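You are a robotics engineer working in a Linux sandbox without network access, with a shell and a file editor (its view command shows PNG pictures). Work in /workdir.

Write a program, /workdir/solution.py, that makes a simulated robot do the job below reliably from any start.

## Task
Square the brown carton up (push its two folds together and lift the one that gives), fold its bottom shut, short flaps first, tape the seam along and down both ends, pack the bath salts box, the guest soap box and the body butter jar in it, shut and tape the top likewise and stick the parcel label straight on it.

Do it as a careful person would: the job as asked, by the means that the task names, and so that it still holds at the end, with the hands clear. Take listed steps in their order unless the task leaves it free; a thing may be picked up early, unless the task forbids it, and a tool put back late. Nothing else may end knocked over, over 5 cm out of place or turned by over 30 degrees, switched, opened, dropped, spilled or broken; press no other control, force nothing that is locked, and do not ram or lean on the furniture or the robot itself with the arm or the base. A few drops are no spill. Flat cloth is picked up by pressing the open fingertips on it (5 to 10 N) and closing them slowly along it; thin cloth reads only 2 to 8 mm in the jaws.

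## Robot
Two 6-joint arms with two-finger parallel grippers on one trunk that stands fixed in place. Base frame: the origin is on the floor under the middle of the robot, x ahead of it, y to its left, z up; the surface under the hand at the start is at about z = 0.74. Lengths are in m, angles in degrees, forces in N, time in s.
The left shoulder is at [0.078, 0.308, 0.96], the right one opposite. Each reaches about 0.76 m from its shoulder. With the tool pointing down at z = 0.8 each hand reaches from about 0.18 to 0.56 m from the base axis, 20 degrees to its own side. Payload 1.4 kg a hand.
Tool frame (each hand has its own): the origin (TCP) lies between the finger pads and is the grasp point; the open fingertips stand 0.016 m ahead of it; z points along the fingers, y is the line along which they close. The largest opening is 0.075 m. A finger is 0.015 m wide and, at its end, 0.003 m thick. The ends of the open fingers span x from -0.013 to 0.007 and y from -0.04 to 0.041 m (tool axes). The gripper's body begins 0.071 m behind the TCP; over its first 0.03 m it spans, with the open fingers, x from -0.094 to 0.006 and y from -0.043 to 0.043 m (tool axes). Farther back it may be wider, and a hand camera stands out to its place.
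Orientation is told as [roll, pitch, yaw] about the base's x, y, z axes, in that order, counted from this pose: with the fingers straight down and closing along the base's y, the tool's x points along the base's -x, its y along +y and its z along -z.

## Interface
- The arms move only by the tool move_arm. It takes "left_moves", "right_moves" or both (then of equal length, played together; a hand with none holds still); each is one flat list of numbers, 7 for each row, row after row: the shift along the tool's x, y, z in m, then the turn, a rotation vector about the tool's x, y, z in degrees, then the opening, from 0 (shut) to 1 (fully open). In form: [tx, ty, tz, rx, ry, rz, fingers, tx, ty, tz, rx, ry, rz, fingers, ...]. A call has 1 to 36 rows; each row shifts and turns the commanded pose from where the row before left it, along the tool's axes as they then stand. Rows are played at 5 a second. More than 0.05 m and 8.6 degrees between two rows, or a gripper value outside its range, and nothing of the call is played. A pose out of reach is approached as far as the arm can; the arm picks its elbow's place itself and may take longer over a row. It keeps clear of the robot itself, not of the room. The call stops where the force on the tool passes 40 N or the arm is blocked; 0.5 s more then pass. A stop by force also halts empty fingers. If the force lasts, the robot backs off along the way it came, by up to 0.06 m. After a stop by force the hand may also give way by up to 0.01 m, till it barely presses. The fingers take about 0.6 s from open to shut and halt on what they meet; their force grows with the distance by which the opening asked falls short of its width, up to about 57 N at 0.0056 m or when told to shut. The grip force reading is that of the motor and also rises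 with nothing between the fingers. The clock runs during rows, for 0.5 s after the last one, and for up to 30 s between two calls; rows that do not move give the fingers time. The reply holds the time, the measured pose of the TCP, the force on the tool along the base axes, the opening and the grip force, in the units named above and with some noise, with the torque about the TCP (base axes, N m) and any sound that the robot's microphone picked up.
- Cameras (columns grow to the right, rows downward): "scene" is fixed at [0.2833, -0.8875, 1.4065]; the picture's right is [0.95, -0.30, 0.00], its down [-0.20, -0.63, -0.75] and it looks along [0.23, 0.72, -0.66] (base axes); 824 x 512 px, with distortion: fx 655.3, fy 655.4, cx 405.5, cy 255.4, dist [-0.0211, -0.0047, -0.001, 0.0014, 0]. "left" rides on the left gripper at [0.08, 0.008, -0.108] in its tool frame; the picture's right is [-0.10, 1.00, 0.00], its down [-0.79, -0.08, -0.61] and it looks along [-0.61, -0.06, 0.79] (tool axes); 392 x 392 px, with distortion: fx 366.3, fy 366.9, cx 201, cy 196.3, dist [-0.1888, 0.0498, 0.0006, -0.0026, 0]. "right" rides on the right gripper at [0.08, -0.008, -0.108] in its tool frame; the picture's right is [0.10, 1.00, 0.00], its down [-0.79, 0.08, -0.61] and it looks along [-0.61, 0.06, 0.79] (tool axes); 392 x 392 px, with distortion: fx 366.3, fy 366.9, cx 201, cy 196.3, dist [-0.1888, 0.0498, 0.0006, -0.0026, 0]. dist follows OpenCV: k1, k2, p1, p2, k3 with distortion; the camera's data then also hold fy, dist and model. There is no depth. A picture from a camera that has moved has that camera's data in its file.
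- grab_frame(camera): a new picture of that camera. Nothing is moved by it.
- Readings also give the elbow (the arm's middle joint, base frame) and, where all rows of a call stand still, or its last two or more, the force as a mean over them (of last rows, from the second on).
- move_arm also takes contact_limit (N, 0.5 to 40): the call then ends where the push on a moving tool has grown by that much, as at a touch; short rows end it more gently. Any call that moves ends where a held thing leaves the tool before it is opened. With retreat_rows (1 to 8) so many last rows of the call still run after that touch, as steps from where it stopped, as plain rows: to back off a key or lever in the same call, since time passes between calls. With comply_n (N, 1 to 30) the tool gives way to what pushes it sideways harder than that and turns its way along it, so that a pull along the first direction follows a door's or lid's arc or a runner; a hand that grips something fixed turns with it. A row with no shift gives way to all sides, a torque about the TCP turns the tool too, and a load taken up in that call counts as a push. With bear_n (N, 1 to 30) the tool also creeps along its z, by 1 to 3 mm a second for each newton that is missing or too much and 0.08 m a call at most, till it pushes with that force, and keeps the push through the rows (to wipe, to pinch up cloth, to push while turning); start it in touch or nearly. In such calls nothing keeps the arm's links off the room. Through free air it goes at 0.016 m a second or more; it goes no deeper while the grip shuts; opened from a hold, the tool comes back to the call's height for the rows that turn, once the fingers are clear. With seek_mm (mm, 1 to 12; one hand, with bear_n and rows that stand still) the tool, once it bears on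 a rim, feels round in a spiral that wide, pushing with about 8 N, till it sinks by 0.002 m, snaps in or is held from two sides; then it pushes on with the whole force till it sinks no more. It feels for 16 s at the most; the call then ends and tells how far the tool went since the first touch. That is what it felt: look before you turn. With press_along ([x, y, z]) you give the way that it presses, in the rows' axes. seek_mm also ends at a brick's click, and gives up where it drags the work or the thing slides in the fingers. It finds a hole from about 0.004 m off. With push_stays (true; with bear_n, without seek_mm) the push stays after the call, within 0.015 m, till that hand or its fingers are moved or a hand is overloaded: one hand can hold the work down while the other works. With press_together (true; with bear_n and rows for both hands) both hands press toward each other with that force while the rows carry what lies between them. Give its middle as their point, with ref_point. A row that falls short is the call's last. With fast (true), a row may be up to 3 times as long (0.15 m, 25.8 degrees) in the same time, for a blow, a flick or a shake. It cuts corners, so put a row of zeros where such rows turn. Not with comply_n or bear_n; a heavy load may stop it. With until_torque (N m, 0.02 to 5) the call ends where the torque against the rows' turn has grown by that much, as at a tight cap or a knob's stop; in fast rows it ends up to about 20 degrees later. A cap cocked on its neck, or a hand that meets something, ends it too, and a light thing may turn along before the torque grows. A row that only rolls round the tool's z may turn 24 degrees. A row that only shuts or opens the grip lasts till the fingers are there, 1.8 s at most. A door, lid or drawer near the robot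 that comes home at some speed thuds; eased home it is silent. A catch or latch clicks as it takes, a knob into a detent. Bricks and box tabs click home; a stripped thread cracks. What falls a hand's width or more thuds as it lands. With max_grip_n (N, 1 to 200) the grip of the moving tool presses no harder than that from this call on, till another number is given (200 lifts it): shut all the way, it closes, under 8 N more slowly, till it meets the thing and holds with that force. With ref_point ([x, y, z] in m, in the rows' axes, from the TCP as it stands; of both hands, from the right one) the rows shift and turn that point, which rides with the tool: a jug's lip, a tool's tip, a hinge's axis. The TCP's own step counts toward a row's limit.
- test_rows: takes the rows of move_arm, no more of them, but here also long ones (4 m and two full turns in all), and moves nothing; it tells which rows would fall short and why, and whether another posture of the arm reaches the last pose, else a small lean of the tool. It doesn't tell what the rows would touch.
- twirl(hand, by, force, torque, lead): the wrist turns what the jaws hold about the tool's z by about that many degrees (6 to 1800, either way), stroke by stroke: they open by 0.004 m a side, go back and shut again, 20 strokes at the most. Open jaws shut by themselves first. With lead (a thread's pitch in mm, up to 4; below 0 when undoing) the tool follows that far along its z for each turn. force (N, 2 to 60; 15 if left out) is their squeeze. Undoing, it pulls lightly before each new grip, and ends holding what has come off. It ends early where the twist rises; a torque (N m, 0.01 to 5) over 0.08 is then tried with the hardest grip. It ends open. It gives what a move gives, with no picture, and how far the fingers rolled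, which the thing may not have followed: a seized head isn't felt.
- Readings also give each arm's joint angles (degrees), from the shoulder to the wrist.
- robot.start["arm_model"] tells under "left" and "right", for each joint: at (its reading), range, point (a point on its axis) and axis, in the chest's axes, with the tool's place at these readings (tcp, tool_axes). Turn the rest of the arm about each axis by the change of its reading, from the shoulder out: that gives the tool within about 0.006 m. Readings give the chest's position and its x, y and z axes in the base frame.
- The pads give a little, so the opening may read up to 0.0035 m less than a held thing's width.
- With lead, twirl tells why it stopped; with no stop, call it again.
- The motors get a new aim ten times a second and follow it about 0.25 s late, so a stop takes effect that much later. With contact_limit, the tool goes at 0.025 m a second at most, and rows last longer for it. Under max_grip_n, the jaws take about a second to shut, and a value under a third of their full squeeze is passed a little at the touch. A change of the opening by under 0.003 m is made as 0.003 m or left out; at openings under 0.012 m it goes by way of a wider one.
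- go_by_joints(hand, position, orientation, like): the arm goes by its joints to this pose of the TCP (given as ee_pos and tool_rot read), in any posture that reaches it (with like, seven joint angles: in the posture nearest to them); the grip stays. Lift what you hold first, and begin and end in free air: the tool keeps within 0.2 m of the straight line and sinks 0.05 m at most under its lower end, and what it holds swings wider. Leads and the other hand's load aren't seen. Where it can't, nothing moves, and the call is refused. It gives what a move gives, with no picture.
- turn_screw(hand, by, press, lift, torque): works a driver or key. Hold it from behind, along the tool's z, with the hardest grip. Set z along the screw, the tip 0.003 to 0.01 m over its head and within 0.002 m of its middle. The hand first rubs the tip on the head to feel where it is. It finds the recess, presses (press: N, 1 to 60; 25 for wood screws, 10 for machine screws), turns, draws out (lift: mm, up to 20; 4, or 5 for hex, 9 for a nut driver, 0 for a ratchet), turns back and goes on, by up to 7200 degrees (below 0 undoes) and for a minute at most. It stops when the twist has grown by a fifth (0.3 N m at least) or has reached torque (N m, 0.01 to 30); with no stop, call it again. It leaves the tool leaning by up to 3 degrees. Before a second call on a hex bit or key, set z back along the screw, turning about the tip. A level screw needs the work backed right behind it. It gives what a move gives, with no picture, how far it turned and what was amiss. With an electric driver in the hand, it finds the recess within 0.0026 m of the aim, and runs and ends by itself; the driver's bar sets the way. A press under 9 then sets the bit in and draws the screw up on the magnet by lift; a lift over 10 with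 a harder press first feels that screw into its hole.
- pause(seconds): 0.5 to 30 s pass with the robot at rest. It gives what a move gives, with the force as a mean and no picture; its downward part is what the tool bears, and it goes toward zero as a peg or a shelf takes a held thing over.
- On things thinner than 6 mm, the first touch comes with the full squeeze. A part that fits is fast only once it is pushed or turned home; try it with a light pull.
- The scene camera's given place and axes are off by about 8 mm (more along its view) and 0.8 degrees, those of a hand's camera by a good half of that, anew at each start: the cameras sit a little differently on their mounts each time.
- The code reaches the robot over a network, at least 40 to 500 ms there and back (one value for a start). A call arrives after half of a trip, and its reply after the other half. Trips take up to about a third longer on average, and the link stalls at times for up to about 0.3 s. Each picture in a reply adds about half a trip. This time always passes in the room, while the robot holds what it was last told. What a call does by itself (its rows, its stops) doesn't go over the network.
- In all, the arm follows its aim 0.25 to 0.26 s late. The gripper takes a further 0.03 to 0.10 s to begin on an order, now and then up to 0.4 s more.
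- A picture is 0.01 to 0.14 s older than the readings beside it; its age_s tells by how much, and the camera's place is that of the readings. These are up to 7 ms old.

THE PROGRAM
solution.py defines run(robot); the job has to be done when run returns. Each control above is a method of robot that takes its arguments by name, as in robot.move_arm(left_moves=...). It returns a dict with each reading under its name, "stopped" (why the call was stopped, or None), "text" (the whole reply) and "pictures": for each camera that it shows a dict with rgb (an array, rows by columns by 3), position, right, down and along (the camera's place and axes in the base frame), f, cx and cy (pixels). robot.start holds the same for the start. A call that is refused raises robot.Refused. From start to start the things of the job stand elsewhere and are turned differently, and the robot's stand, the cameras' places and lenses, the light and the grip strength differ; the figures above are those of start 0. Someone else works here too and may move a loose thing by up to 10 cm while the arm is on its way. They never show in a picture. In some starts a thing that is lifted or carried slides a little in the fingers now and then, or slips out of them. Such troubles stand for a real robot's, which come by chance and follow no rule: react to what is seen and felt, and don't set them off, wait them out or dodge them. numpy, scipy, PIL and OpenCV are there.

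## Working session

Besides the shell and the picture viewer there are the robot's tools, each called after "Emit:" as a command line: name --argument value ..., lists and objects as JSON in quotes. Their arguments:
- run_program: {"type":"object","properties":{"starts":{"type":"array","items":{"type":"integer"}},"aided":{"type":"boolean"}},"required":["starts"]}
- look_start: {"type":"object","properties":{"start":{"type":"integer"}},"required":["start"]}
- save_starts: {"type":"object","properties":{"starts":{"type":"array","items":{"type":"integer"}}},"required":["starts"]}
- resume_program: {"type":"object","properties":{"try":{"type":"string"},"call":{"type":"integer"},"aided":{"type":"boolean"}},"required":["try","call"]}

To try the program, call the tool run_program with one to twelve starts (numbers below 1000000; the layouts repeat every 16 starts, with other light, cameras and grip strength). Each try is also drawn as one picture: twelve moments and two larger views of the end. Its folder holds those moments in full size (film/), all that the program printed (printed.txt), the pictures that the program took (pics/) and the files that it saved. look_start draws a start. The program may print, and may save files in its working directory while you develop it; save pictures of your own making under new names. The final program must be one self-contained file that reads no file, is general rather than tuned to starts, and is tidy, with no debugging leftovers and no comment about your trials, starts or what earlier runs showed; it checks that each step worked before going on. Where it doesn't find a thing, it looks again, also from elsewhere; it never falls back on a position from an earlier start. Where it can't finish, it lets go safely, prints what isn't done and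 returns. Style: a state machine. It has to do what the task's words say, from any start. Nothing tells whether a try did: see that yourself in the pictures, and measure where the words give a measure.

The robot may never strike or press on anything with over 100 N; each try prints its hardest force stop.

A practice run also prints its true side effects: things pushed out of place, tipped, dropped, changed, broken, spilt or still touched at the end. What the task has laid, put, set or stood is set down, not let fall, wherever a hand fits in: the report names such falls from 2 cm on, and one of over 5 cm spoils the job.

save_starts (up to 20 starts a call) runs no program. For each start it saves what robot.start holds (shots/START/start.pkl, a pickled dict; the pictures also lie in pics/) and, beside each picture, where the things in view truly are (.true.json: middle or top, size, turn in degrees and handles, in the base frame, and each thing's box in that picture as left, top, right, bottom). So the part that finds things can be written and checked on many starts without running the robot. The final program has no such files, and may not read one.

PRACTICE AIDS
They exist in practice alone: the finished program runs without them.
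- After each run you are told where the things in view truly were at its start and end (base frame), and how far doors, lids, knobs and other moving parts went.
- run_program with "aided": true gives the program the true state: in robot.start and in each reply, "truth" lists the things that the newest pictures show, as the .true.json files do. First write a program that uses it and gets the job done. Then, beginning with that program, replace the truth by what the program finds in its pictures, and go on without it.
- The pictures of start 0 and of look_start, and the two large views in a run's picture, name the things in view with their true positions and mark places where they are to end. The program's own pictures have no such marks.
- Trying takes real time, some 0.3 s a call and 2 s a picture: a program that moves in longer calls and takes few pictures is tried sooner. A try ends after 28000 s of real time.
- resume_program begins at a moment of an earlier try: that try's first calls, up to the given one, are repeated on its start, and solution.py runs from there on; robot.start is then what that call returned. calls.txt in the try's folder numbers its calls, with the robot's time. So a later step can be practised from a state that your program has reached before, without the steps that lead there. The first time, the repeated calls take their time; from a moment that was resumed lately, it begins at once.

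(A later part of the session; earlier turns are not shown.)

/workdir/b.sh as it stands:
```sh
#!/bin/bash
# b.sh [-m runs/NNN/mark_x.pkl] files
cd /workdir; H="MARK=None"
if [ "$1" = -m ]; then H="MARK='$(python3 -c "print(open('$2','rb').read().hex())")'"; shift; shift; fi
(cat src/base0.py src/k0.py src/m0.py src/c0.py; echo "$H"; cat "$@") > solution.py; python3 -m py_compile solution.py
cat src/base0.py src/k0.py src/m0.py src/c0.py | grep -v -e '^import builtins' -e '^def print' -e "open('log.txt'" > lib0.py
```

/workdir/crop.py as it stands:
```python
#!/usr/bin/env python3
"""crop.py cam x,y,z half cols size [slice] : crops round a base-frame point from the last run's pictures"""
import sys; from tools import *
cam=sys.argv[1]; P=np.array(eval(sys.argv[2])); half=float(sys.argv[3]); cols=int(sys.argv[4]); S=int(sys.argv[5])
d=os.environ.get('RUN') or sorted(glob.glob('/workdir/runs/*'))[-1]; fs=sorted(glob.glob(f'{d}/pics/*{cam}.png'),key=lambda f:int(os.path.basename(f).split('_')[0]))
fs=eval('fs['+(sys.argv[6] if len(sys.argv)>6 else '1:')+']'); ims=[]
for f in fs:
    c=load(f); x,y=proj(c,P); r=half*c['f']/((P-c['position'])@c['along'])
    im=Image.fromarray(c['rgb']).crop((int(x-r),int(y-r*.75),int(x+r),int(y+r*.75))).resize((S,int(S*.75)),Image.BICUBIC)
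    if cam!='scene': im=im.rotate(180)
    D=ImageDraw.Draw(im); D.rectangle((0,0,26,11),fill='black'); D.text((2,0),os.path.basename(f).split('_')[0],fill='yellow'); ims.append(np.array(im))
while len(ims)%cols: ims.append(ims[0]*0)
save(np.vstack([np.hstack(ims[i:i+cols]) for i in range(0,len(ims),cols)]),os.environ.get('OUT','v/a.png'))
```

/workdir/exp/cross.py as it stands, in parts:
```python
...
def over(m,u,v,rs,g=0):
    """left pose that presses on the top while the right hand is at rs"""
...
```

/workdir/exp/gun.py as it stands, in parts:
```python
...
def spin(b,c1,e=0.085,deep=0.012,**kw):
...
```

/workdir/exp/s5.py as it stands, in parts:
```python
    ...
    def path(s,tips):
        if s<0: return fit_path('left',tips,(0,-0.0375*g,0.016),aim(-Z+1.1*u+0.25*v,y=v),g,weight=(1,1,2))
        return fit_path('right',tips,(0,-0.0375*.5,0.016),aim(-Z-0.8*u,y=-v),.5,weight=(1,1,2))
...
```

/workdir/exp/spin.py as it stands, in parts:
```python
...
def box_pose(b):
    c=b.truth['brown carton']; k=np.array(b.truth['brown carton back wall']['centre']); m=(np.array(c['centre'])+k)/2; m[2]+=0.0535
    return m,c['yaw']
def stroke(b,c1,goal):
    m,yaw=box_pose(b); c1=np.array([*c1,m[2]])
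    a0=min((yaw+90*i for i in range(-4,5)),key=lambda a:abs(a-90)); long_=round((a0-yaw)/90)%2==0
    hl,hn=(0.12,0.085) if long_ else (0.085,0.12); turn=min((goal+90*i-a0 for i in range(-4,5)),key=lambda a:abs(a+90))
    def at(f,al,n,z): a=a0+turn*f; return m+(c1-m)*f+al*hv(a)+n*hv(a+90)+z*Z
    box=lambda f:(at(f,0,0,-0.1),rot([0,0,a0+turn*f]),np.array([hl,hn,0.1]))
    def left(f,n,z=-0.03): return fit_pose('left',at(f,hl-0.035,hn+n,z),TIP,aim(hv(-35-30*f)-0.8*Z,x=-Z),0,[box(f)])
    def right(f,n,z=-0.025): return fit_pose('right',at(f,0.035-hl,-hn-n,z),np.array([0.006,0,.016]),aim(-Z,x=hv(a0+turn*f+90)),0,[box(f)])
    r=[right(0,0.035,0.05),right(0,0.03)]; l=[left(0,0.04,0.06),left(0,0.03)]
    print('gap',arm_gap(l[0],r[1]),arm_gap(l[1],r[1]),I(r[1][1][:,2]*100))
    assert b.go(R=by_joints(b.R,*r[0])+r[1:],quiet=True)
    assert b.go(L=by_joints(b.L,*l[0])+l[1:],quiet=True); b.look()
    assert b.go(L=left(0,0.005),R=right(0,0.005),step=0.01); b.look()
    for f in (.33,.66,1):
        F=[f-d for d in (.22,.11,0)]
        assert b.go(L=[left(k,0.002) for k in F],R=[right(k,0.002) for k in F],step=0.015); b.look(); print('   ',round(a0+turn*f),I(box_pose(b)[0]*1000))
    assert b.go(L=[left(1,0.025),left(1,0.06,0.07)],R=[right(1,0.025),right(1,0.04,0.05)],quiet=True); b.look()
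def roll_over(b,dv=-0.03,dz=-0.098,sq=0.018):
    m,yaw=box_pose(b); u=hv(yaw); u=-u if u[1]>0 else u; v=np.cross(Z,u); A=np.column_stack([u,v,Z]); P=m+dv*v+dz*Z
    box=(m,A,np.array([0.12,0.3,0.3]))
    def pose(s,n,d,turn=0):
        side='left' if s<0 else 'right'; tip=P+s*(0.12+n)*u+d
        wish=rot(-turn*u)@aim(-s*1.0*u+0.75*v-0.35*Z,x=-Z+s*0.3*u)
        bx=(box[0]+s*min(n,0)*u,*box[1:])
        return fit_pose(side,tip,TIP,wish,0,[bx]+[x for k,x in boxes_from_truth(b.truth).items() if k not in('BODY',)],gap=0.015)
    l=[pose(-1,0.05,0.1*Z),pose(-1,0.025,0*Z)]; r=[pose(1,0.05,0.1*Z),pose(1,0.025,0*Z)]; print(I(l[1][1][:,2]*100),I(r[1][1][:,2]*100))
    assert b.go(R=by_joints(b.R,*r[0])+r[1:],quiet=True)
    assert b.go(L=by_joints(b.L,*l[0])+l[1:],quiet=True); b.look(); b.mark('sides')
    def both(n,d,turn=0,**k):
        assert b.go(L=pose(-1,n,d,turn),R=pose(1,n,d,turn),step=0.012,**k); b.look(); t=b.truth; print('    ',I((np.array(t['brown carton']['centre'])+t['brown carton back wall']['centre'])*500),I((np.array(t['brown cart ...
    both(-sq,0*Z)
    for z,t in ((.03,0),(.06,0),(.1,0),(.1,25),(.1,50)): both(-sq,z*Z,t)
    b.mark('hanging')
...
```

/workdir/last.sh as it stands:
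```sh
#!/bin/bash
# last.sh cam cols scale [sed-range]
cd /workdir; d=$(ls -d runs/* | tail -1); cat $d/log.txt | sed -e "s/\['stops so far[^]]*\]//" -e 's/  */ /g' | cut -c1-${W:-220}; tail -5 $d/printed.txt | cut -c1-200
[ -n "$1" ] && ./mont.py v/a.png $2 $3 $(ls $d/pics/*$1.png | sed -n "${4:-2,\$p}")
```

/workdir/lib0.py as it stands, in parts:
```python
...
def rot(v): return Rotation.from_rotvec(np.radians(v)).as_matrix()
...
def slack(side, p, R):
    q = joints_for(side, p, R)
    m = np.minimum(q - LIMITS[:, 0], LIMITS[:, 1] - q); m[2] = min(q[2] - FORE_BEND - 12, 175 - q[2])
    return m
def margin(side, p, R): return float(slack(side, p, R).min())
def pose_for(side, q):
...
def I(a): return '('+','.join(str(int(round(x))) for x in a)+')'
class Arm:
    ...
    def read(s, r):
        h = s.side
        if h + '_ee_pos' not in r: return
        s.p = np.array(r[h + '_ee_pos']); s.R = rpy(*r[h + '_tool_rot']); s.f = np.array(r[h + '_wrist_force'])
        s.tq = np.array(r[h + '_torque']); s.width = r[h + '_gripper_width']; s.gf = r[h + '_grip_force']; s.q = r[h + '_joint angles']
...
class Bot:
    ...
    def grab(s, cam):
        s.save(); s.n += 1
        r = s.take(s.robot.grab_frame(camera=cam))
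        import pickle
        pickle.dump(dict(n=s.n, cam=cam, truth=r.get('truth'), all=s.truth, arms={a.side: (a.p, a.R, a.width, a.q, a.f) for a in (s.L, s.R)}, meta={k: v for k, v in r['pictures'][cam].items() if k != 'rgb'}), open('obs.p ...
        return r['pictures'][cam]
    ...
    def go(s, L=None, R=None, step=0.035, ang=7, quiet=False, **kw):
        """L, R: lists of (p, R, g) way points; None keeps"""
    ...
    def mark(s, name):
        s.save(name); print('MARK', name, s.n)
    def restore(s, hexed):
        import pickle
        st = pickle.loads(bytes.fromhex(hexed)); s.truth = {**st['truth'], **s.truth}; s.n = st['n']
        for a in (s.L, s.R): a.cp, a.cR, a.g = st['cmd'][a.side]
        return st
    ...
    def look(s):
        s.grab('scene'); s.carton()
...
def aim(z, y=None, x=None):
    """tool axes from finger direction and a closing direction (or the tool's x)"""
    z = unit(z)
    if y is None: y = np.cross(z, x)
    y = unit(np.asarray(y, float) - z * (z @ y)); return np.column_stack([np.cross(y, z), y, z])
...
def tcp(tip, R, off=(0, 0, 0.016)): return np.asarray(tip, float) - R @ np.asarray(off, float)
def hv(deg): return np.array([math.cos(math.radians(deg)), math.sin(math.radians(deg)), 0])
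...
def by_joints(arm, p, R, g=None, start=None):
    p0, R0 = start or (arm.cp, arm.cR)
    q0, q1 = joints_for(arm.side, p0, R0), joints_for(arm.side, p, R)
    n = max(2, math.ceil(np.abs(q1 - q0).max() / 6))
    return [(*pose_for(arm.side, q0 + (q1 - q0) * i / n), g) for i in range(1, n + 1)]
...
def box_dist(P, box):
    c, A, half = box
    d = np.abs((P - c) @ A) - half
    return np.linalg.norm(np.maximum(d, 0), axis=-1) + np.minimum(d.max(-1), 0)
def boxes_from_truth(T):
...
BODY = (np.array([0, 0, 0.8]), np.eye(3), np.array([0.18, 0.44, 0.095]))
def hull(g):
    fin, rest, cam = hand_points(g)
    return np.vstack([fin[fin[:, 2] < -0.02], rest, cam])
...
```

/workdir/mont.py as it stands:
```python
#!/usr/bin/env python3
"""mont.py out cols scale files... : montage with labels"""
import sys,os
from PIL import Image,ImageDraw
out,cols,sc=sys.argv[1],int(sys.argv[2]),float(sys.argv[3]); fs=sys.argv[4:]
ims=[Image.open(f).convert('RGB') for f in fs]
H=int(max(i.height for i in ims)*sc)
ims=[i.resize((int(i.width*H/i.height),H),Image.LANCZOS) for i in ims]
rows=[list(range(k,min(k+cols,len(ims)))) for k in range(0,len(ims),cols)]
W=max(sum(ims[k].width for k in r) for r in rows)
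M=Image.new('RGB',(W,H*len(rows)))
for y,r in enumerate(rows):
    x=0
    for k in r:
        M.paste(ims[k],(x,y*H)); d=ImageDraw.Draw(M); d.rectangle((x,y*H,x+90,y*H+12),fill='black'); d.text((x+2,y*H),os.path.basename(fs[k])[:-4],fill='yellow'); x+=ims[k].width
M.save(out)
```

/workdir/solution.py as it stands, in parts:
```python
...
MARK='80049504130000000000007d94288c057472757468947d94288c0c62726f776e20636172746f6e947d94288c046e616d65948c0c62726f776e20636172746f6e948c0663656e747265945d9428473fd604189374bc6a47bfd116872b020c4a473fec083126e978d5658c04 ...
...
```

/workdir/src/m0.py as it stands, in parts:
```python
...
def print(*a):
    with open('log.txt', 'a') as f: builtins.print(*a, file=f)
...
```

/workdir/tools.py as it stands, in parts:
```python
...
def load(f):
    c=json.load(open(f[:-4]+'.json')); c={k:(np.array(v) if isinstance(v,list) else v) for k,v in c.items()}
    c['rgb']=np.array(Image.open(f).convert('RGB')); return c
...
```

View /workdir/v/a.png

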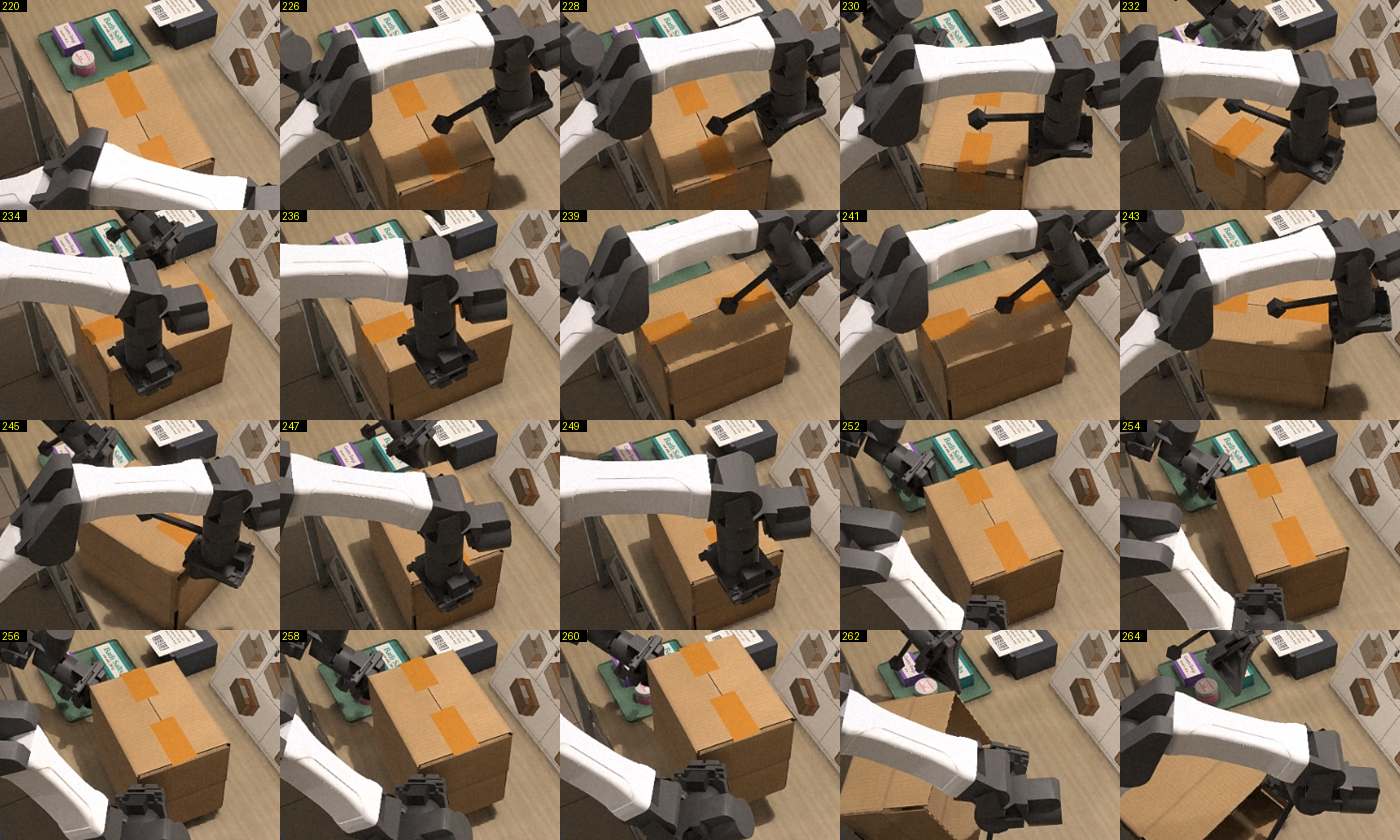

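```bash
cd /workdir
cat > exp/over.py <<'E'
def twist_path(side,tips,n,boxes,step,wish):
    """poses for the tips, each twisted by step about n (n points into the wall), worked out from the middle"""
    pts=hull(0)-TIP; boxes=[BODY,*boxes]
    def solve(tip,R0,tw):
        def cost(x):
            R=rot(x)@R0; P=tip+pts@R.T
            near_=np.concatenate([np.maximum(0.02-box_dist(P,b),0) for b in boxes]+[np.maximum(0.76-P[:,2],0),np.maximum(0.016+(P-tip)@n,0)])
            return np.concatenate([[(x@n-tw)*(0.5 if tw else 0.02)],np.cross(x,n)*(0.25 if tw else 0.02),np.cross(R[:,2],n)*2,np.maximum(5-slack(side,tip-R@TIP,R),0)*2,near_*500])
        x=least_squares(cost,n*tw,x_scale=10,max_nfev=30,ftol=1e-3).x; return rot(x)@R0,x@n
    k=len(tips)//2; Rs={k:solve(tips[k],wish,0)[0]}; T={k:0}
    for i in range(k+1,len(tips)): Rs[i],t=solve(tips[i],Rs[i-1],step); T[i]=T[i-1]+t
    for i in range(k-1,-1,-1): Rs[i],t=solve(tips[i],Rs[i+1],-step); T[i]=T[i+1]+t
    return [(tcp(tips[i],Rs[i]),Rs[i],0) for i in range(len(tips))],[T[i] for i in range(len(tips))]
E
cat > exp/q3.py <<'E'
import sys; sys.path.insert(0,'/workdir')
from lib0 import *
import builtins
TIP=np.array([0,0,.016]); exec(open('/workdir/exp/over.py').read())
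for cx,cy in ((.47,-.23),(.40,-.27),(.40,-.13),(.5,-.3)):
 for az in (88,70,60):
  for sg in (1,-1):
    t=hv(az); items=(np.array([cx,cy+0.33,0.76]),np.eye(3),np.array([.12,.12,.026]))
    z=[0.866]+[0.93]*11+[0.81]; out=[]
    for side,s in (('left',1),('right',-1)):
        tips=[np.array([cx,cy,k])+s*0.12*t for k in z]; n=-s*t
        W,T=twist_path(side,tips,n,[items],15*sg*s,aim(n+0.4*np.cross(t,Z)-0.4*Z,x=-Z))
        out.append(f"{side[0]} {T[0]:.0f} {T[1]:.0f} {T[-2]:.0f} {T[-1]:.0f} beta {max(math.degrees(math.acos(w[1][:,2]@n)) for w in W):.0f} m {min(margin(side,*w[:2]) for w in W):.0f}")
    print(cx,cy,az,sg,out)
E
time python3 exp/q3.py
```

```text
0.47 -0.23 88 1 ['l -90 -75 75 88 beta 26 m 5', 'r 83 69 -52 -60 beta 48 m 3']
0.47 -0.23 88 -1 ['l 90 75 -75 -88 beta 29 m 5', 'r -59 -52 69 84 beta 46 m 3']
0.47 -0.23 70 1 ['l -90 -75 75 83 beta 29 m 5', 'r 89 74 -74 -84 beta 23 m 5']
0.47 -0.23 70 -1 ['l 90 75 -75 -89 beta 26 m 5', 'r -88 -74 74 89 beta 23 m 5']
0.47 -0.23 60 1 ['l -80 -67 75 76 beta 42 m 5', 'r 90 75 -75 -83 beta 14 m 5']
0.47 -0.23 60 -1 ['l 89 75 -67 -80 beta 43 m 5', 'r -89 -75 75 90 beta 14 m 5']
0.4 -0.27 88 1 ['l -90 -75 75 89 beta 26 m 8', 'r 83 69 -133 -144 beta 49 m 1']
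0.4 -0.27 88 -1 ['l 90 75 -75 -88 beta 28 m 5', 'r -147 -133 69 84 beta 49 m 1']
0.4 -0.27 70 1 ['l -90 -75 75 84 beta 26 m 5', 'r 88 73 -108 -112 beta 34 m 3']
0.4 -0.27 70 -1 ['l 90 75 -75 -84 beta 7 m 5', 'r -122 -108 73 88 beta 34 m 3']
0.4 -0.27 60 1 ['l -89 -74 75 77 beta 11 m 5', 'r 89 74 -71 -38 beta 33 m 4']
0.4 -0.27 60 -1 ['l 90 75 -74 -85 beta 13 m 5', 'r -55 -71 74 89 beta 29 m 4']
0.4 -0.13 88 1 ['l -90 -75 75 87 beta 28 m 5', 'r 89 74 -73 -77 beta 28 m 5']
0.4 -0.13 88 -1 ['l 90 75 -75 -88 beta 28 m 5', 'r -84 -73 74 89 beta 28 m 5']
0.4 -0.13 70 1 ['l -90 -75 75 81 beta 30 m 5', 'r 90 75 -74 -74 beta 12 m 4']
0.4 -0.13 70 -1 ['l 90 75 -75 -88 beta 21 m 5', 'r -83 -74 75 90 beta 12 m 4']
0.4 -0.13 60 1 ['l -88 -73 75 74 beta 31 m 4', 'r 89 74 -74 -70 beta 17 m 2']
0.4 -0.13 60 -1 ['l 89 75 -73 -88 beta 23 m 5', 'r -71 -74 74 89 beta 17 m 4']
0.5 -0.3 88 1 ['l -90 -75 75 89 beta 26 m 6', 'r 80 67 -74 -87 beta 50 m -2']
0.5 -0.3 88 -1 ['l 90 75 -75 -86 beta 27 m 5', 'r -91 -74 67 82 beta 50 m -2']
0.5 -0.3 70 1 ['l -87 -72 75 82 beta 30 m 5', 'r 87 72 -73 -87 beta 32 m 5']
0.5 -0.3 70 -1 ['l 90 75 -72 -87 beta 38 m 5', 'r -87 -73 72 87 beta 31 m 5']
0.5 -0.3 60 1 ['l -79 -67 73 64 beta 50 m 5', 'r 89 74 -74 -89 beta 19 m 5']
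0.5 -0.3 60 -1 ['l 82 73 -67 -78 beta 51 m 5', 'r -89 -74 74 89 beta 19 m 5']
real	0m4.219s
user	0m3.878s
sys	0m0.155s
```

```bash
cd /workdir && python3 - <<'E'
s=open('exp/spin.py').read()
s=s[:s.index('def roll_over')]
s=s.replace("def stroke(b,c1,goal):","def stroke(b,c1,goal,about=-90):").replace("abs(a+90))\n    def at","abs(a-about))\n    def at")
open('exp/spin.py','w').write(s)
E
cat >> exp/over.py <<'E'
def turn_over(b,h=0.072,sq=0.022):
    m,yaw=box_pose(b); t=hv(yaw); t=t if t[1]>0 else -t; v=np.cross(t,Z); P=m-h*Z
    things=[x for k,x in boxes_from_truth(b.truth).items() if k!='BODY']
    z=[P[2]+0.008,P[2]+0.04]+[0.93]*9+[0.87,0.74+h+0.002]; W={}; N={}
    for side,s in (('left',1),('right',-1)):
        N[side]=n=-s*t; tips=[np.array([*P[:2],k])+s*0.12*t for k in z]
        W[side],T=twist_path(side,tips,n,things,-15*s,aim(n+0.4*v-0.4*Z,x=-Z)); print(I(T))
    def at(side,k,d,dz=0): p,R,g=W[side][k]; return p+d*N[side]+dz*Z,R,g
    def both(*ks,**kw): assert b.go(L=[at('left',*k) for k in ks],R=[at('right',*k) for k in ks],**kw)
    def show():
        b.grab('scene'); T=b.truth; f,k=np.array(T['brown carton']['centre']),np.array(T['brown carton back wall']['centre']); d=f-k
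        print('    ',I((f+k)*500),round(math.degrees(math.atan2(d[2],d@v))),round(1000*d@t),b.L.tq@t,b.R.tq@t)
    assert b.go(R=by_joints(b.R,*at('right',0,-0.05,0.05))+[at('right',0,-0.025)],quiet=True)
    assert b.go(L=by_joints(b.L,*at('left',0,-0.05,0.05))+[at('left',0,-0.025)],quiet=True); show(); b.mark('sides')
    both((0,sq),step=0.012); show()
    for k in (2,4,6,8,10,12): both((k-1,sq),(k,sq),step=0.015); show()
    b.mark('down')
    both((12,-0.03),(12,-0.05,0.06),step=0.012); show()
def run(robot):
    b=Bot(robot); b.restore(MARK); b.look()
    stroke(b,(0.47,-0.23),70,0); b.mark('set'); turn_over(b); b.mark('upright')
E
./b.sh -m runs/067_start5/mark_spun.pkl exp/fold.py exp/gun.py exp/spin.py exp/over.py;  ./dry.py; grep -e gap -e '^(' /tmp/dry/log.txt
```

```text
  !! margin right -49 | before MARK 
  !! margin right -17 | before #222 
  !! margin right -19 | before #236 
gap (107, 'body', 'fore') (127, 'body', 'fore') (32,-1,-95)
(90,75,60,45,30,15,0,-15,-30,-45,-60,-75,-90)
(-72,-60,-50,-41,-30,-15,0,15,29,43,57,71,85)
```

Emit:
resume_program --try "067_start5" --call 203 --aided true

```text
start 5: the program crashed; ended at 271 s after 15 calls; force stops 0; side effects: none; picture: runs/068_start5/film.png
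truly, at the start (base frame, m): brown carton middle [0.511, -0.173, 0.742], turned -94.0 degrees; bath salts box middle [0.54, 0.1, 0.763], turned -90.0 degrees; brown carton inside top [0.466, -0.17, 0.828], turned -94.0 degrees; guest soap box middle [0.445, 0.142, 0.759], turned -90.0 degrees; body butter jar middle [0.445, 0.045, 0.764], turned -90.0 degrees; parcel label middle [0.684, 0.07, 0.815], turned -90.0 degrees; brown carton left bottom flap middle [0.424, -0.132, 0.749], turned to 0.0 degrees (shut 90.0, open 0.0); brown carton front bottom flap middle [0.417, -0.166, 0.742], turned to 0.0 degrees (shut 90.0, open 0.0); brown carton back bottom flap middle [0.406, -0.336, 0.752], turned to 0.0 degrees (shut 90.0, open 0.0); brown carton left wall middle [0.513, -0.138, 0.749], turned to 2.0 degrees (shut 90.0, open 0.0); brown carton right bottom flap middle [0.408, -0.371, 0.745], turned to -0.0 degrees (shut 90.0, open 0.0); brown carton back wall middle [0.5, -0.342, 0.752], turned to 178.0 degrees (shut 90.0, open 0.0); brown carton right wall middle [0.497, -0.377, 0.745], turned to 2.0 degrees (shut 90.0, open 0.0); brown carton left top flap middle [0.603, -0.144, 0.749], turned to 0.0 degrees (shut 90.0, open 0.0); brown carton front top flap middle [0.605, -0.179, 0.742], turned to 0.0 degrees (shut 90.0, open 0.0); toiletries tray middle [0.49, 0.1, 0.745], turned -90.0 degrees
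truly, at the end (base frame, m): brown carton middle [0.489, -0.243, 0.876], turned 45.0 degrees; bath salts box middle [0.54, 0.1, 0.763], turned -90.0 degrees; brown carton inside top [0.428, -0.182, 0.921], turned 45.0 degrees; guest soap box middle [0.445, 0.142, 0.759], turned -90.0 degrees; body butter jar middle [0.446, 0.051, 0.764], turned -90.0 degrees; parcel label middle [0.684, 0.07, 0.815], turned -90.0 degrees; brown carton back bottom flap middle [0.394, -0.153, 0.927], turned to 89.6 degrees (shut 90.0, open 0.0); brown carton left wall middle [0.341, -0.269, 0.876], turned to 90.9 degrees (shut 90.0, open 0.0); brown carton back wall middle [0.364, -0.123, 0.876], turned to 89.1 degrees (shut 90.0, open 0.0); brown carton left bottom flap middle [0.371, -0.238, 0.923], turned to 89.7 degrees (shut 90.0, open 0.0); brown carton right bottom flap middle [0.482, -0.127, 0.923], turned to 89.7 degrees (shut 90.0, open 0.0); brown carton left top flap middle [0.341, -0.269, 0.787], turned to 0.6 degrees (shut 90.0, open 0.0); brown carton front bottom flap middle [0.459, -0.212, 0.927], turned to 89.9 degrees (shut 90.0, open 0.0); brown carton front top flap middle [0.49, -0.244, 0.783], turned to -1.3 degrees (shut 90.0, open 0.0); brown carton back top flap middle [0.365, -0.123, 0.783], turned to 1.4 degrees (shut 90.0, open 0.0); blue tape gun middle [0.525, -0.565, 0.769], turned 27.0 degrees
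truly, parts that move: brown carton left bottom flap turns from 90 (shut) to 0 (open) degrees: 0 at the start, 0 to 89.7 on the way, 89.7 at the end; brown carton front bottom flap turns from 90 (shut) to 0 (open) degrees: 0 at the start, 0 to 90 on the way, 89.9 at the end; brown carton back bottom flap turns from 90 (shut) to 0 (open) degrees: 0 at the start, 0 to 89.8 on the way, 89.6 at the end; brown carton left wall turns from 90 (shut) to 0 (open) degrees: 2 at the start, 2 to 90.9 on the way, 90.9 at the end; brown carton right bottom flap turns from 90 (shut) to 0 (open) degrees: -0 at the start, -0 to 89.7 on the way, 89.7 at the end; brown carton back wall turns from 90 (shut) to 0 (open) degrees: 178 at the start, 89.1 to 178 on the way, 89.1 at the end; brown carton right wall turns from 90 (shut) to 0 (open) degrees: 2 at the start, 2 to 90.9 on the way, 90.9 at the end; brown carton left top flap turns from 90 (shut) to 0 (open) degrees: 0 at the start, 0 to 0.6 on the way, 0.6 at the end
Traceback (most recent call last):
  File "solution.py", line 411, in run
    stroke(b,(0.47,-0.23),70,0); b.mark('set'); turn_over(b); b.mark('upright')
                                                ~~~~~~~~~^^^
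  File "solution.py", line 403, in turn_over
    assert b.go(R=by_joints(b.R,*at('right',0,-0.05,0.05))+[at('right',0,-0.025)],quiet=True)
           ~~~~^^^^^^^^^^^^^^^^^^^^^^^^^^^^^^^^^^^^^^^^^^^^^^^^^^^^^^^^^^^^^^^^^^^^^^^^^^^^^^
AssertionError
```

```bash
cd /workdir && ./last.sh | sed 's/ [a-z]*=[-0-9]*//g' | tail -28; ./crop.py scene 0.45,-0.22,0.9 0.26 5 280 -10:
```

```text
 carton (560,-233,876) 86.0 90
gap (107, 'body', 'fore') (127, 'body', 'fore') (32,-1,-95)
 carton (560,-233,876) 86.0 90
#208 t257.7 L p(380,-131,910) e(1,0,1) eR(-1,0,0) f(-5,6,0) w0 R p(559,-316,923) e(-1,4,2) eR(1,0,-1) f(9,-1,1) w0 
 carton (560,-234,876) 80.0 90
#210 t259.0 L p(390,-119,903) e(-1,3,-6) eR(1,1,1) f(4,-6,0) w0 R p(546,-324,923) e(-2,4,2) eR(1,0,1) f(2,0,-2) w0 
 carton (557,-240,876) 74.0 90
 81 (473,-218,930)
#212 t260.3 L p(400,-113,904) e(-1,2,-6) eR(0,1,1) f(0,-1,-2) w0 R p(538,-332,927) e(0,3,6) eR(1,0,1) f(-7,1,-1) w0 
 carton (556,-246,876) 70.0 90
 75 (474,-218,930)
#214 t261.6 L p(414,-109,911) e(2,0,1) eR(-1,0,1) f(-6,7,1) w0 R p(526,-339,923) e(0,3,2) eR(1,0,1) f(9,-2,2) w0 
 carton (556,-254,876) 63.0 90
 70 (478,-216,930)
 carton (555,-254,876) 63.0 90
MARK set 217
(91,75,60,45,30,15,0,-14,-28,-43,-57,-71,-85)
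(-89,-75,-60,-45,-30,-15,0,15,30,45,60,75,90)
 !! margin right -41
#218 t271.0 R p(386,-368,904) e(-16,-11,38) eR(2,1,1) f(0,1,2) w0 right hand out of reach, approached as far as the arm can: row 33 (row 33: joint 5, 6 at its end (1 is at the shoulder); short by 0.01 m and 1.0 degrees)
                                                ~~~~~~~~~^^^
  File "solution.py", line 403, in turn_over
    assert b.go(R=by_joints(b.R,*at('right',0,-0.05,0.05))+[at('right',0,-0.025)],quiet=True)
           ~~~~^^^^^^^^^^^^^^^^^^^^^^^^^^^^^^^^^^^^^^^^^^^^^^^^^^^^^^^^^^^^^^^^^^^^^^^^^^^^^^
AssertionError
```

View /workdir/v/a.png

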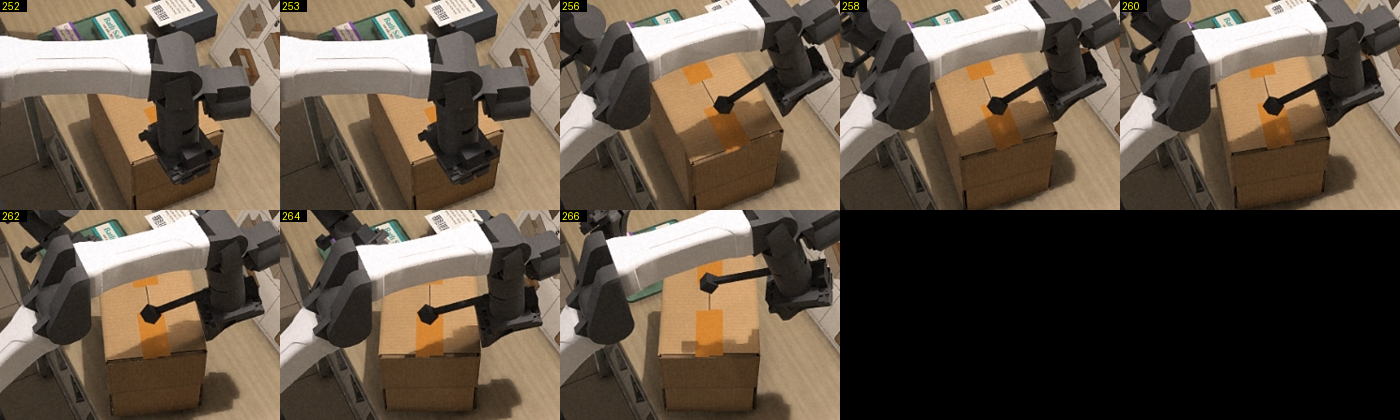

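```bash
cd /workdir
python3 - <<'E'
import pickle,numpy as np
s=pickle.load(open('shots/5/start.pkl','rb'))
print([k for k in s]); print(s['arm_model']['left']); print(s['text'][:900])
import json
for t in json.load(open('shots/5/pics/000_left.true.json')): print(t)
E
```

```text
['stopped', 'text', 'time', 'left_ee_pos', 'left_tool_rot', 'left_wrist_force', 'left_torque', 'left_gripper_width', 'left_grip_force', 'left_joint angles', 'left_elbow', 'right_ee_pos', 'right_tool_rot', 'right_wrist_force', 'right_torque', 'right_gripper_width', 'right_grip_force', 'right_joint angles', 'right_elbow', 'chest position', 'chest axes', 'pictures', 'arm_model']
{'at': [-27.71, 5.34, 0.0, 90.91, 84.16, 90.54, -27.26], 'range': [[-148.0, 173.0], [-88.0, 118.0], [0.0, 0.0], [2.0, 175.0], [-88.0, 88.0], [2.0, 178.0], [-118.0, 118.0]], 'point': [[0.06, 0.3, -0.0409], [0.0777, 0.3093, 0.0], [0.0777, 0.3093, 0.0], [0.0995, 0.3207, 0.2629], [0.3209, 0.437, 0.2958], [0.3554, 0.4551, 0.2215], [0.32, 0.4369, 0.1865]], 'axis': [[0.0, 0.0, -1.0], [-0.465, 0.8853, 0.0], [0.0, 0.0, 0.0], [-0.465, 0.8853, 0.0], [-0.465, 0.8853, 0.0], [0.8853, 0.465, -0.0072], [0.0108, -0.0051, 0.9999]], 'slides': [False, False, False, False, False, False, False], 'tcp': [0.2746, 0.4373, 0.056], 'tool_axes': [[-0.9999, -0.0079, 0.0108], [-0.0078, 1.0, 0.0051], [-0.0108, 0.0051, -0.9999]]}
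time: 0.0
left_ee_pos: [0.2748, 0.4371, 1.0161]
left_tool_rot: [0.3, 0.6, 0.5]
left_wrist_force: [0.4, 0.2, 0.5]
left_torque: [0.01, 0.01, 0.03]
left_gripper_width: 0.075
left_grip_force: 0.0
left_joint angles: [-27.7, 5.3, 0.0, 90.9, 84.2, 90.5, -27.3]
left_elbow: [0.0988, 0.3208, 1.2231]
right_ee_pos: [0.2881, -0.1694, 1.0053]
right_tool_rot: [0.5, -0.2, 0.5]
right_wrist_force: [-0.2, 0.1, -1.4]
right_torque: [0.05, 0.02, 0.03]
right_gripper_width: 0.075
right_grip_force: 0.0
right_joint angles: [25.5, 6.3, 0.0, 92.1, 81.2, 89.6, 25.0]
right_elbow: [0.104, -0.279, 1.222]
chest position: [-0.0002, -0.0001, 0.9601]
chest axes: [[1.0, 0.0, 0.0], [0.0, 1.0, 0.0], [0.0, 0.0, 1.0]]
time_s
things
```

```bash
mkdir -p /workdir/p && cd /workdir && cat > p/a_geometry.py <<'E'
import math

import cv2
import numpy as np
from scipy.optimize import least_squares
from scipy.spatial.transform import Rotation

# ---------------------------------------------------------------- geometry

UP = np.array([0.0, 0.0, 1.0])
DOWN = np.diag([-1.0, 1.0, -1.0])
TABLE = 0.74


def sind(a):
    return math.sin(math.radians(a))


def cosd(a):
    return math.cos(math.radians(a))


def norm(v):
    return float(np.linalg.norm(v))


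def unit(v):
    return np.asarray(v, float) / norm(v)


def cross(a, b):
    return np.array([a[1] * b[2] - a[2] * b[1], a[2] * b[0] - a[0] * b[2], a[0] * b[1] - a[1] * b[0]], float)


def heading(a):
    return np.array([cosd(a), sind(a), 0.0])


def bearing(v):
    return math.degrees(math.atan2(v[1], v[0]))


def wrap(a, period=360):
    return (a + period / 2) % period - period / 2


def rot(v):
    return cv2.Rodrigues(np.radians(np.asarray(v, float)))[0]


def rotvec(R):
    return np.degrees(Rotation.from_matrix(R).as_rotvec())


def aim(z, y=None, x=None):
    """Tool axes from the fingers' direction and either the closing line or the camera's side."""
    z = unit(z)
    y = cross(z, x) if y is None else np.asarray(y, float)
    y = unit(y - z * (z @ y))
    return np.column_stack([cross(y, z), y, z])


class Box:
    def __init__(self, centre, axes, half):
        self.centre, self.half = np.asarray(centre, float), np.asarray(half, float)
        self.axes = rot(axes * UP) if np.isscalar(axes) else axes

    def distance(self, points):
        d = np.abs((points - self.centre) @ self.axes) - self.half
        return np.sqrt((np.maximum(d, 0) ** 2).sum(-1)) + np.minimum(d.max(-1), 0)


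E
cat > p/b_kinematics.py <<'E'
# ---------------------------------------------------------------- the arms' shape and reach

LEFT, RIGHT = 1, -1
UPPER_ARM, FOREARM, FOREARM_BEND, WRIST = 0.264, 0.2522, 13.76, 0.074
TCP_FROM_WRIST = np.array([0.044, 0.0, 0.1663])
JOINT_LOW = np.array([-148.0, -88, 26, -88, 2, -118])
JOINT_HIGH = np.array([173.0, 118, 175, 88, 178, 118])
TIP = np.array([0.0, 0.0, 0.016])
PLATFORM = Box([0, 0, 0.8], 0, [0.18, 0.44, 0.095])
FOREARM_BALLS = 6


def arm_base(side):
    return np.array([0.06, 0.3 * side, 0.96])


def inverse(side, p, R):
    """The six joint angles for a tool pose; beyond reach they run past their limits."""
    w = p - R @ TCP_FROM_WRIST - arm_base(side)
    azimuth = math.atan2(w[1], w[0])
    out = np.array([math.cos(azimuth), math.sin(azimuth), 0])
    lateral = np.array([-out[1], out[0], 0])
    z = R[:, 2]
    pitch = math.atan2(z @ out, z[2]) % math.tau
    swing = math.degrees(math.asin(min(max(z @ lateral, -1), 1)))
    r, h = w @ out - 0.02 - WRIST * math.sin(pitch), w[2] - WRIST * math.cos(pitch)
    c = (r * r + h * h - UPPER_ARM ** 2 - FOREARM ** 2) / (2 * UPPER_ARM * FOREARM)
    beyond, c = max(c - 0.98, 0), min(max(c, -1), 0.98)
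    bend = math.acos(c)
    shoulder = math.degrees(math.atan2(r, h) - math.atan2(FOREARM * math.sin(bend), UPPER_ARM + FOREARM * c))
    y0 = unit(lateral - z * (z @ lateral))
    roll = math.degrees(math.atan2(R[:, 0] @ y0, R[:, 0] @ cross(y0, z)))
    return np.array([-side * math.degrees(azimuth), shoulder, math.degrees(bend) + FOREARM_BEND - 200 * beyond,
                     math.degrees(pitch - bend) - shoulder - FOREARM_BEND, 90 + side * swing, -side * roll])


def forward(side, joints):
    """Tool places, tool axes, and elbow, wrist pitch, wrist yaw and wrist motor places for rows of joint angles."""
    q = np.radians(np.atleast_2d(joints)).T[..., None]
    azimuth, pitch, swing, roll = -side * q[0], q[1] + q[2] + q[3], side * (q[4] - math.pi / 2), -side * q[5]
    out = np.hstack([np.cos(azimuth), np.sin(azimuth), 0 * azimuth])
    lateral = np.hstack([-np.sin(azimuth), np.cos(azimuth), 0 * azimuth])

    def link(a):
        return out * np.sin(a) + UP * np.cos(a)

    elbow = arm_base(side) + 0.02 * out + UPPER_ARM * link(q[1])
    wrist = elbow + FOREARM * link(q[1] + q[2] - math.radians(FOREARM_BEND))
    along, behind = link(pitch), link(pitch + math.pi / 2)
    z = np.cos(swing) * along + np.sin(swing) * lateral
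    y0 = np.cos(swing) * lateral - np.sin(swing) * along
    R = np.stack([np.cos(roll) * behind + np.sin(roll) * y0, np.cos(roll) * y0 - np.sin(roll) * behind, z], -1)
    yaw_axis = wrist + WRIST * along
    return yaw_axis + R @ TCP_FROM_WRIST, R, (elbow, wrist, yaw_axis, yaw_axis - 0.058 * behind)


def slack(joints):
    return np.minimum(joints - JOINT_LOW, JOINT_HIGH - joints)


def hand_balls(opening, tips=True):
    """Rows of (x, y, z, radius) in tool axes that outline the hand."""
    gap = 0.0375 * opening
    slices = ((0.016, 0.003, -0.008), (-0.005, 0.010, -0.027), (-0.03, 0.019, -0.05), (-0.055, 0.028, -0.07))
    balls = [(x, s * (gap + thick), z, 0) for z, thick, back in slices[0 if tips else 2:]
             for s in (-1, 1) for x in (0.006, back)]
    balls += [(-0.094, s * (gap + 0.012), -0.056, 0) for s in (-1, 1)]
    balls += [(x, y, z, 0) for x in (0.006, -0.044, -0.094) for y in (-0.045, 0, 0.045) for z in (-0.06, -0.09)]
    balls += [(-0.044, 0, -0.12, 0.032), (-0.044, 0, -0.16, 0.032)]
    balls += [(0.025, 0, -0.12, 0.005), (0.055, 0, -0.12, 0.005), (0.093, 0, -0.124, 0.02)]
    return np.array(balls)


def arm_balls(side, joints, hand):
    """Centres and radii of balls along the forearm, the wrist and the hand, for rows of joint angles."""
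    p, R, (elbow, wrist, yaw_axis, motor) = forward(side, joints)
    shares = np.linspace(0, 1, FOREARM_BALLS)[:, None]
    limbs = [elbow[:, None] + shares * (wrist - elbow)[:, None], np.stack([(wrist + yaw_axis) / 2, yaw_axis, motor], 1)]
    centres = np.concatenate(limbs + [p[:, None] + hand[:, :3] @ R.transpose(0, 2, 1)], 1)
    return centres, np.concatenate([[0.035] * FOREARM_BALLS, [0.04, 0.04, 0.035], hand[:, 3]])


def clearance(side, joints, hand, boxes, other=None):
    """Each ball's distance from the table, the boxes and the other arm's balls."""
    centres, radii = arm_balls(side, joints, hand)
    d = np.min([centres[..., 2] - TABLE] + [box.distance(centres) for box in (PLATFORM, *boxes)], 0)
    if other is not None:
        theirs, their_radii = other[0][0], other[1]
        squared = (centres ** 2).sum(-1)[..., None] + (theirs ** 2).sum(-1) - 2 * centres @ theirs.T
        forearm = (np.arange(len(radii)) < FOREARM_BALLS)[:, None] | (np.arange(len(theirs)) < FOREARM_BALLS)
        d = np.minimum(d, (np.sqrt(np.maximum(squared, 0)) - their_radii - np.where(forearm, 0.045, 0.015)).min(-1))
    return d - radii


def fit_pose(side, point, wish, offset=TIP, opening=0.0, boxes=(), other=None, weight=1.0, gap=0.012, start=None,
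             hand=None):
    """The pose nearest to the wished axes that has the hand's point `offset` at `point`, in reach and clear."""
    hand = hand_balls(opening, tips=False) if hand is None else hand

    def cost(x):
        R = wish @ rot(x)
        joints = inverse(side, point - R @ offset, R)
        room = clearance(side, joints, hand, boxes, other)[0]
        return np.concatenate([0.1 * x * weight, 2 * np.maximum(4 - slack(joints), 0), 500 * np.maximum(gap - room, 0)])

    first = np.zeros(3) if start is None else rotvec(wish.T @ start)
    R = wish @ rot(least_squares(cost, first, x_scale=10, max_nfev=40, ftol=1e-3).x)
    return point - R @ offset, R, opening


def plan_route(side, start, goal, hand, boxes, other):
    """Joint way points from start to goal that keep clear, and by how much they fail to."""
    shares = np.linspace(0, 1, 9)[1:, None]
    ends = clearance(side, np.array([start, goal]), hand, boxes, other)
    end_places = arm_balls(side, np.array([start, goal]), hand)[0]

    def judge(vias):
        knots = np.concatenate([np.tile(start, (len(vias), 1, 1)), vias, np.tile(goal, (len(vias), 1, 1))], 1)
        legs = np.diff(knots, axis=1)
        joints = (knots[:, :-1, None] + shares * legs[:, :, None]).reshape(-1, 6)
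        places = arm_balls(side, joints, hand)[0]
        need = np.minimum(0.035, (ends[:, None] + 0.3 * np.linalg.norm(places - end_places[:, None], axis=-1)).min(0))
        room = clearance(side, joints, hand, boxes, other)
        lack = np.maximum(need - room, 0).max(1).reshape(len(vias), -1)
        hit = np.maximum(np.minimum(need - 0.01, 0.008) - room, 0).max(1).reshape(len(vias), -1)
        length = np.linalg.norm(legs * [2, 2, 1.5, 1, 1, 0.6], axis=-1).sum(1)
        return length + 2000 * lack.sum(1) + 20000 * hit.sum(1), hit.max(1), lack.max(1)

    best = (start + np.array([[1 / 3], [2 / 3]]) * (goal - start))[None]
    scores = judge(best)
    if scores[2][0] > 0.003:
        random = np.random.default_rng(0)
        for spread in (35, 30, 20, 14, 9, 6, 4):
            noise = random.normal(size=(40, 2, 6)) + random.normal(size=(40, 1, 6))
            tries = best[random.integers(len(best), size=40)] + noise * spread * [0.4, 0.5, 0.6, 0.7, 0.6, 0.6]
            tries = np.concatenate([best, np.clip(tries, JOINT_LOW + 3, JOINT_HIGH - 3)])
            scores = judge(tries)
            order = np.argsort(scores[0])[:4]
            best, scores = tries[order], [s[order] for s in scores]
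    return [*best[0], goal], scores[1][0]


E
cat > /tmp/t.py <<'E'
import sys,time; sys.path.insert(0,'/workdir')
import lib0
exec(open('/workdir/p/a_geometry.py').read()+open('/workdir/p/b_kinematics.py').read())
rg=np.random.default_rng(0)
for side,n in ((1,'left'),(-1,'right')):
    q=np.array([10,20,90,30,70,40.]); p,R,_=forward(side,q); p0,R0=lib0.pose_for(n,q); print(abs(p-p0).max(),abs(R-R0).max(),inverse(side,p[0],R[0]))
box=Box([.47,-.23,.835],70,[.12,.085,.095])
a=fit_pose(-1,np.array([.55,-.34,.96]),DOWN); g=fit_pose(-1,np.array([.42,-.37,.87]),aim([.5,.8,-.2],x=[0,0,1]),boxes=[box])
t=time.time(); w,h=plan_route(-1,inverse(-1,*a[:2]),inverse(-1,*g[:2]),hand_balls(0),[box],arm_balls(1,np.array([-20,5,100,70,90,-20.]),hand_balls(1))); print(time.time()-t,np.round(w),h)
t=time.time(); g=fit_pose(-1,np.array([.42,-.37,.87]),aim([.5,.8,-.2],x=[0,0,1]),boxes=[box]); print(time.time()-t)
E
python3 /tmp/t.py; python3 -c "
import json
for t in json.load(open('shots/5/pics/000_left.true.json'))['things']: print(t)
for t in json.load(open('shots/5/pics/000_scene.true.json'))['things'][:7]: print(t['name'],t.get('box'))"
```

```text
0.0 1.6653345369377348e-16 [10. 20. 90. 30. 70. 40.]
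0.0 1.6653345369377348e-16 [10. 20. 90. 30. 70. 40.]
0.30974769592285156 [[-22.  44.  44.  54.  70. -24.]
 [-38.  43.  79.  46.  30.  -8.]
 [-41.  53. 101.  63.  15.  52.]] 0.0
0.0015952587127685547
{'name': 'brown carton', 'centre': [0.511, -0.173, 0.742], 'size': [0.24, 0.101, 0.004], 'yaw': -94.0, 'tilt': 0, 'foot_top_z': [0.74, 0.743]}
{'name': 'bath salts box', 'centre': [0.54, 0.1, 0.763], 'size': [0.12, 0.052, 0.038], 'yaw': -90.0, 'tilt': 0, 'foot_top_z': [0.744, 0.782], 'box': [-11, 239, 47, 288]}
{'name': 'brown carton inside', 'top': [0.466, -0.17, 0.828], 'size': [0.228, 0.158], 'yaw': -94.0}
{'name': 'guest soap box', 'centre': [0.445, 0.142, 0.759], 'size': [0.078, 0.05, 0.03], 'yaw': -90.0, 'tilt': 0, 'foot_top_z': [0.744, 0.774], 'box': [-11, 186, 43, 234]}
{'name': 'body butter jar', 'centre': [0.445, 0.045, 0.764], 'size': [0.05, 0.05, 0.04], 'yaw': -90.0, 'tilt': 0, 'foot_top_z': [0.744, 0.784]}
{'name': 'parcel label', 'centre': [0.684, 0.07, 0.815], 'size': [0.076, 0.114, 0.0], 'yaw': -90.0, 'tilt': 0, 'foot_top_z': [0.814, 0.816]}
{'name': 'brown carton left bottom flap', 'centre': [0.424, -0.132, 0.749], 'handles': [[0.387, -0.157, 0.75]], 'moves': 'turns', 'axis': [-0.07, -1.0, 0.03], 'pivot': [0.467, -0.135, 0.749], 'now': 0.0, 'shut_open': [90.0, 0.0]}
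{'name': 'brown carton front bottom flap', 'centre': [0.417, -0.166, 0.742], 'handles': [[0.385, -0.125, 0.742]], 'moves': 'turns', 'axis': [0.07, 1.0, 0.0], 'pivot': [0.46, -0.169, 0.742], 'now': 0.0, 'shut_open': [90.0, 0.0]}
{'name': 'brown carton back bottom flap', 'centre': [0.406, -0.336, 0.752], 'handles': [[0.369, -0.373, 0.752]], 'moves': 'turns', 'axis': [-0.07, -1.0, 0.0], 'pivot': [0.449, -0.339, 0.752], 'now': 0.0, 'shut_open': [90.0, 0.0]}
{'name': 'brown carton left wall', 'centre': [0.513, -0.138, 0.749], 'moves': 'turns', 'axis': [-1.0, 0.07, 0.0], 'pivot': [0.508, -0.222, 0.75], 'now': 2.0, 'shut_open': [90.0, 0.0]}
{'name': 'brown carton right bottom flap', 'centre': [0.408, -0.371, 0.745], 'handles': [[0.375, -0.342, 0.744]], 'moves': 'turns', 'axis': [0.07, 1.0, -0.03], 'pivot': [0.451, -0.374, 0.745], 'now': -0.0, 'shut_open': [90.0, 0.0]}
{'name': 'brown carton back wall', 'centre': [0.5, -0.342, 0.752], 'moves': 'turns', 'axis': [-1.0, 0.07, 0.0], 'pivot': [0.492, -0.462, 0.75], 'now': 178.0, 'shut_open': [90.0, 0.0]}
{'name': 'brown carton right wall', 'centre': [0.497, -0.377, 0.745], 'moves': 'turns', 'axis': [-1.0, 0.07, 0.0], 'pivot': [0.503, -0.292, 0.743], 'now': 2.0, 'shut_open': [90.0, 0.0]}
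{'name': 'brown carton left top flap', 'centre': [0.603, -0.144, 0.749], 'handles': [[0.638, -0.146, 0.749]], 'moves': 'turns', 'axis': [0.07, 1.0, -0.03], 'pivot': [0.56, -0.141, 0.749], 'now': 0.0, 'shut_open': [90.0, 0.0]}
{'name': 'brown carton front top flap', 'centre': [0.605, -0.179, 0.742], 'handles': [[0.639, -0.181, 0.742]], 'moves': 'turns', 'axis': [-0.07, -1.0, 0.0], 'pivot': [0.561, -0.176, 0.742], 'now': 0.0, 'shut_open': [90.0, 0.0]}
{'name': 'toiletries tray', 'centre': [0.49, 0.1, 0.745], 'size': [0.2, 0.21, 0.011], 'yaw': -90.0, 'tilt': 0, 'foot_top_z': [0.74, 0.751], 'box': [-11, 161, 63, 249]}
brown carton None
bath salts box [336, 143, 381, 196]
brown carton inside None
guest soap box [305, 180, 329, 192]
body butter jar [316, 185, 340, 214]
parcel label [392, 121, 454, 159]
brown carton left bottom flap [320, 232, 390, 306]
```

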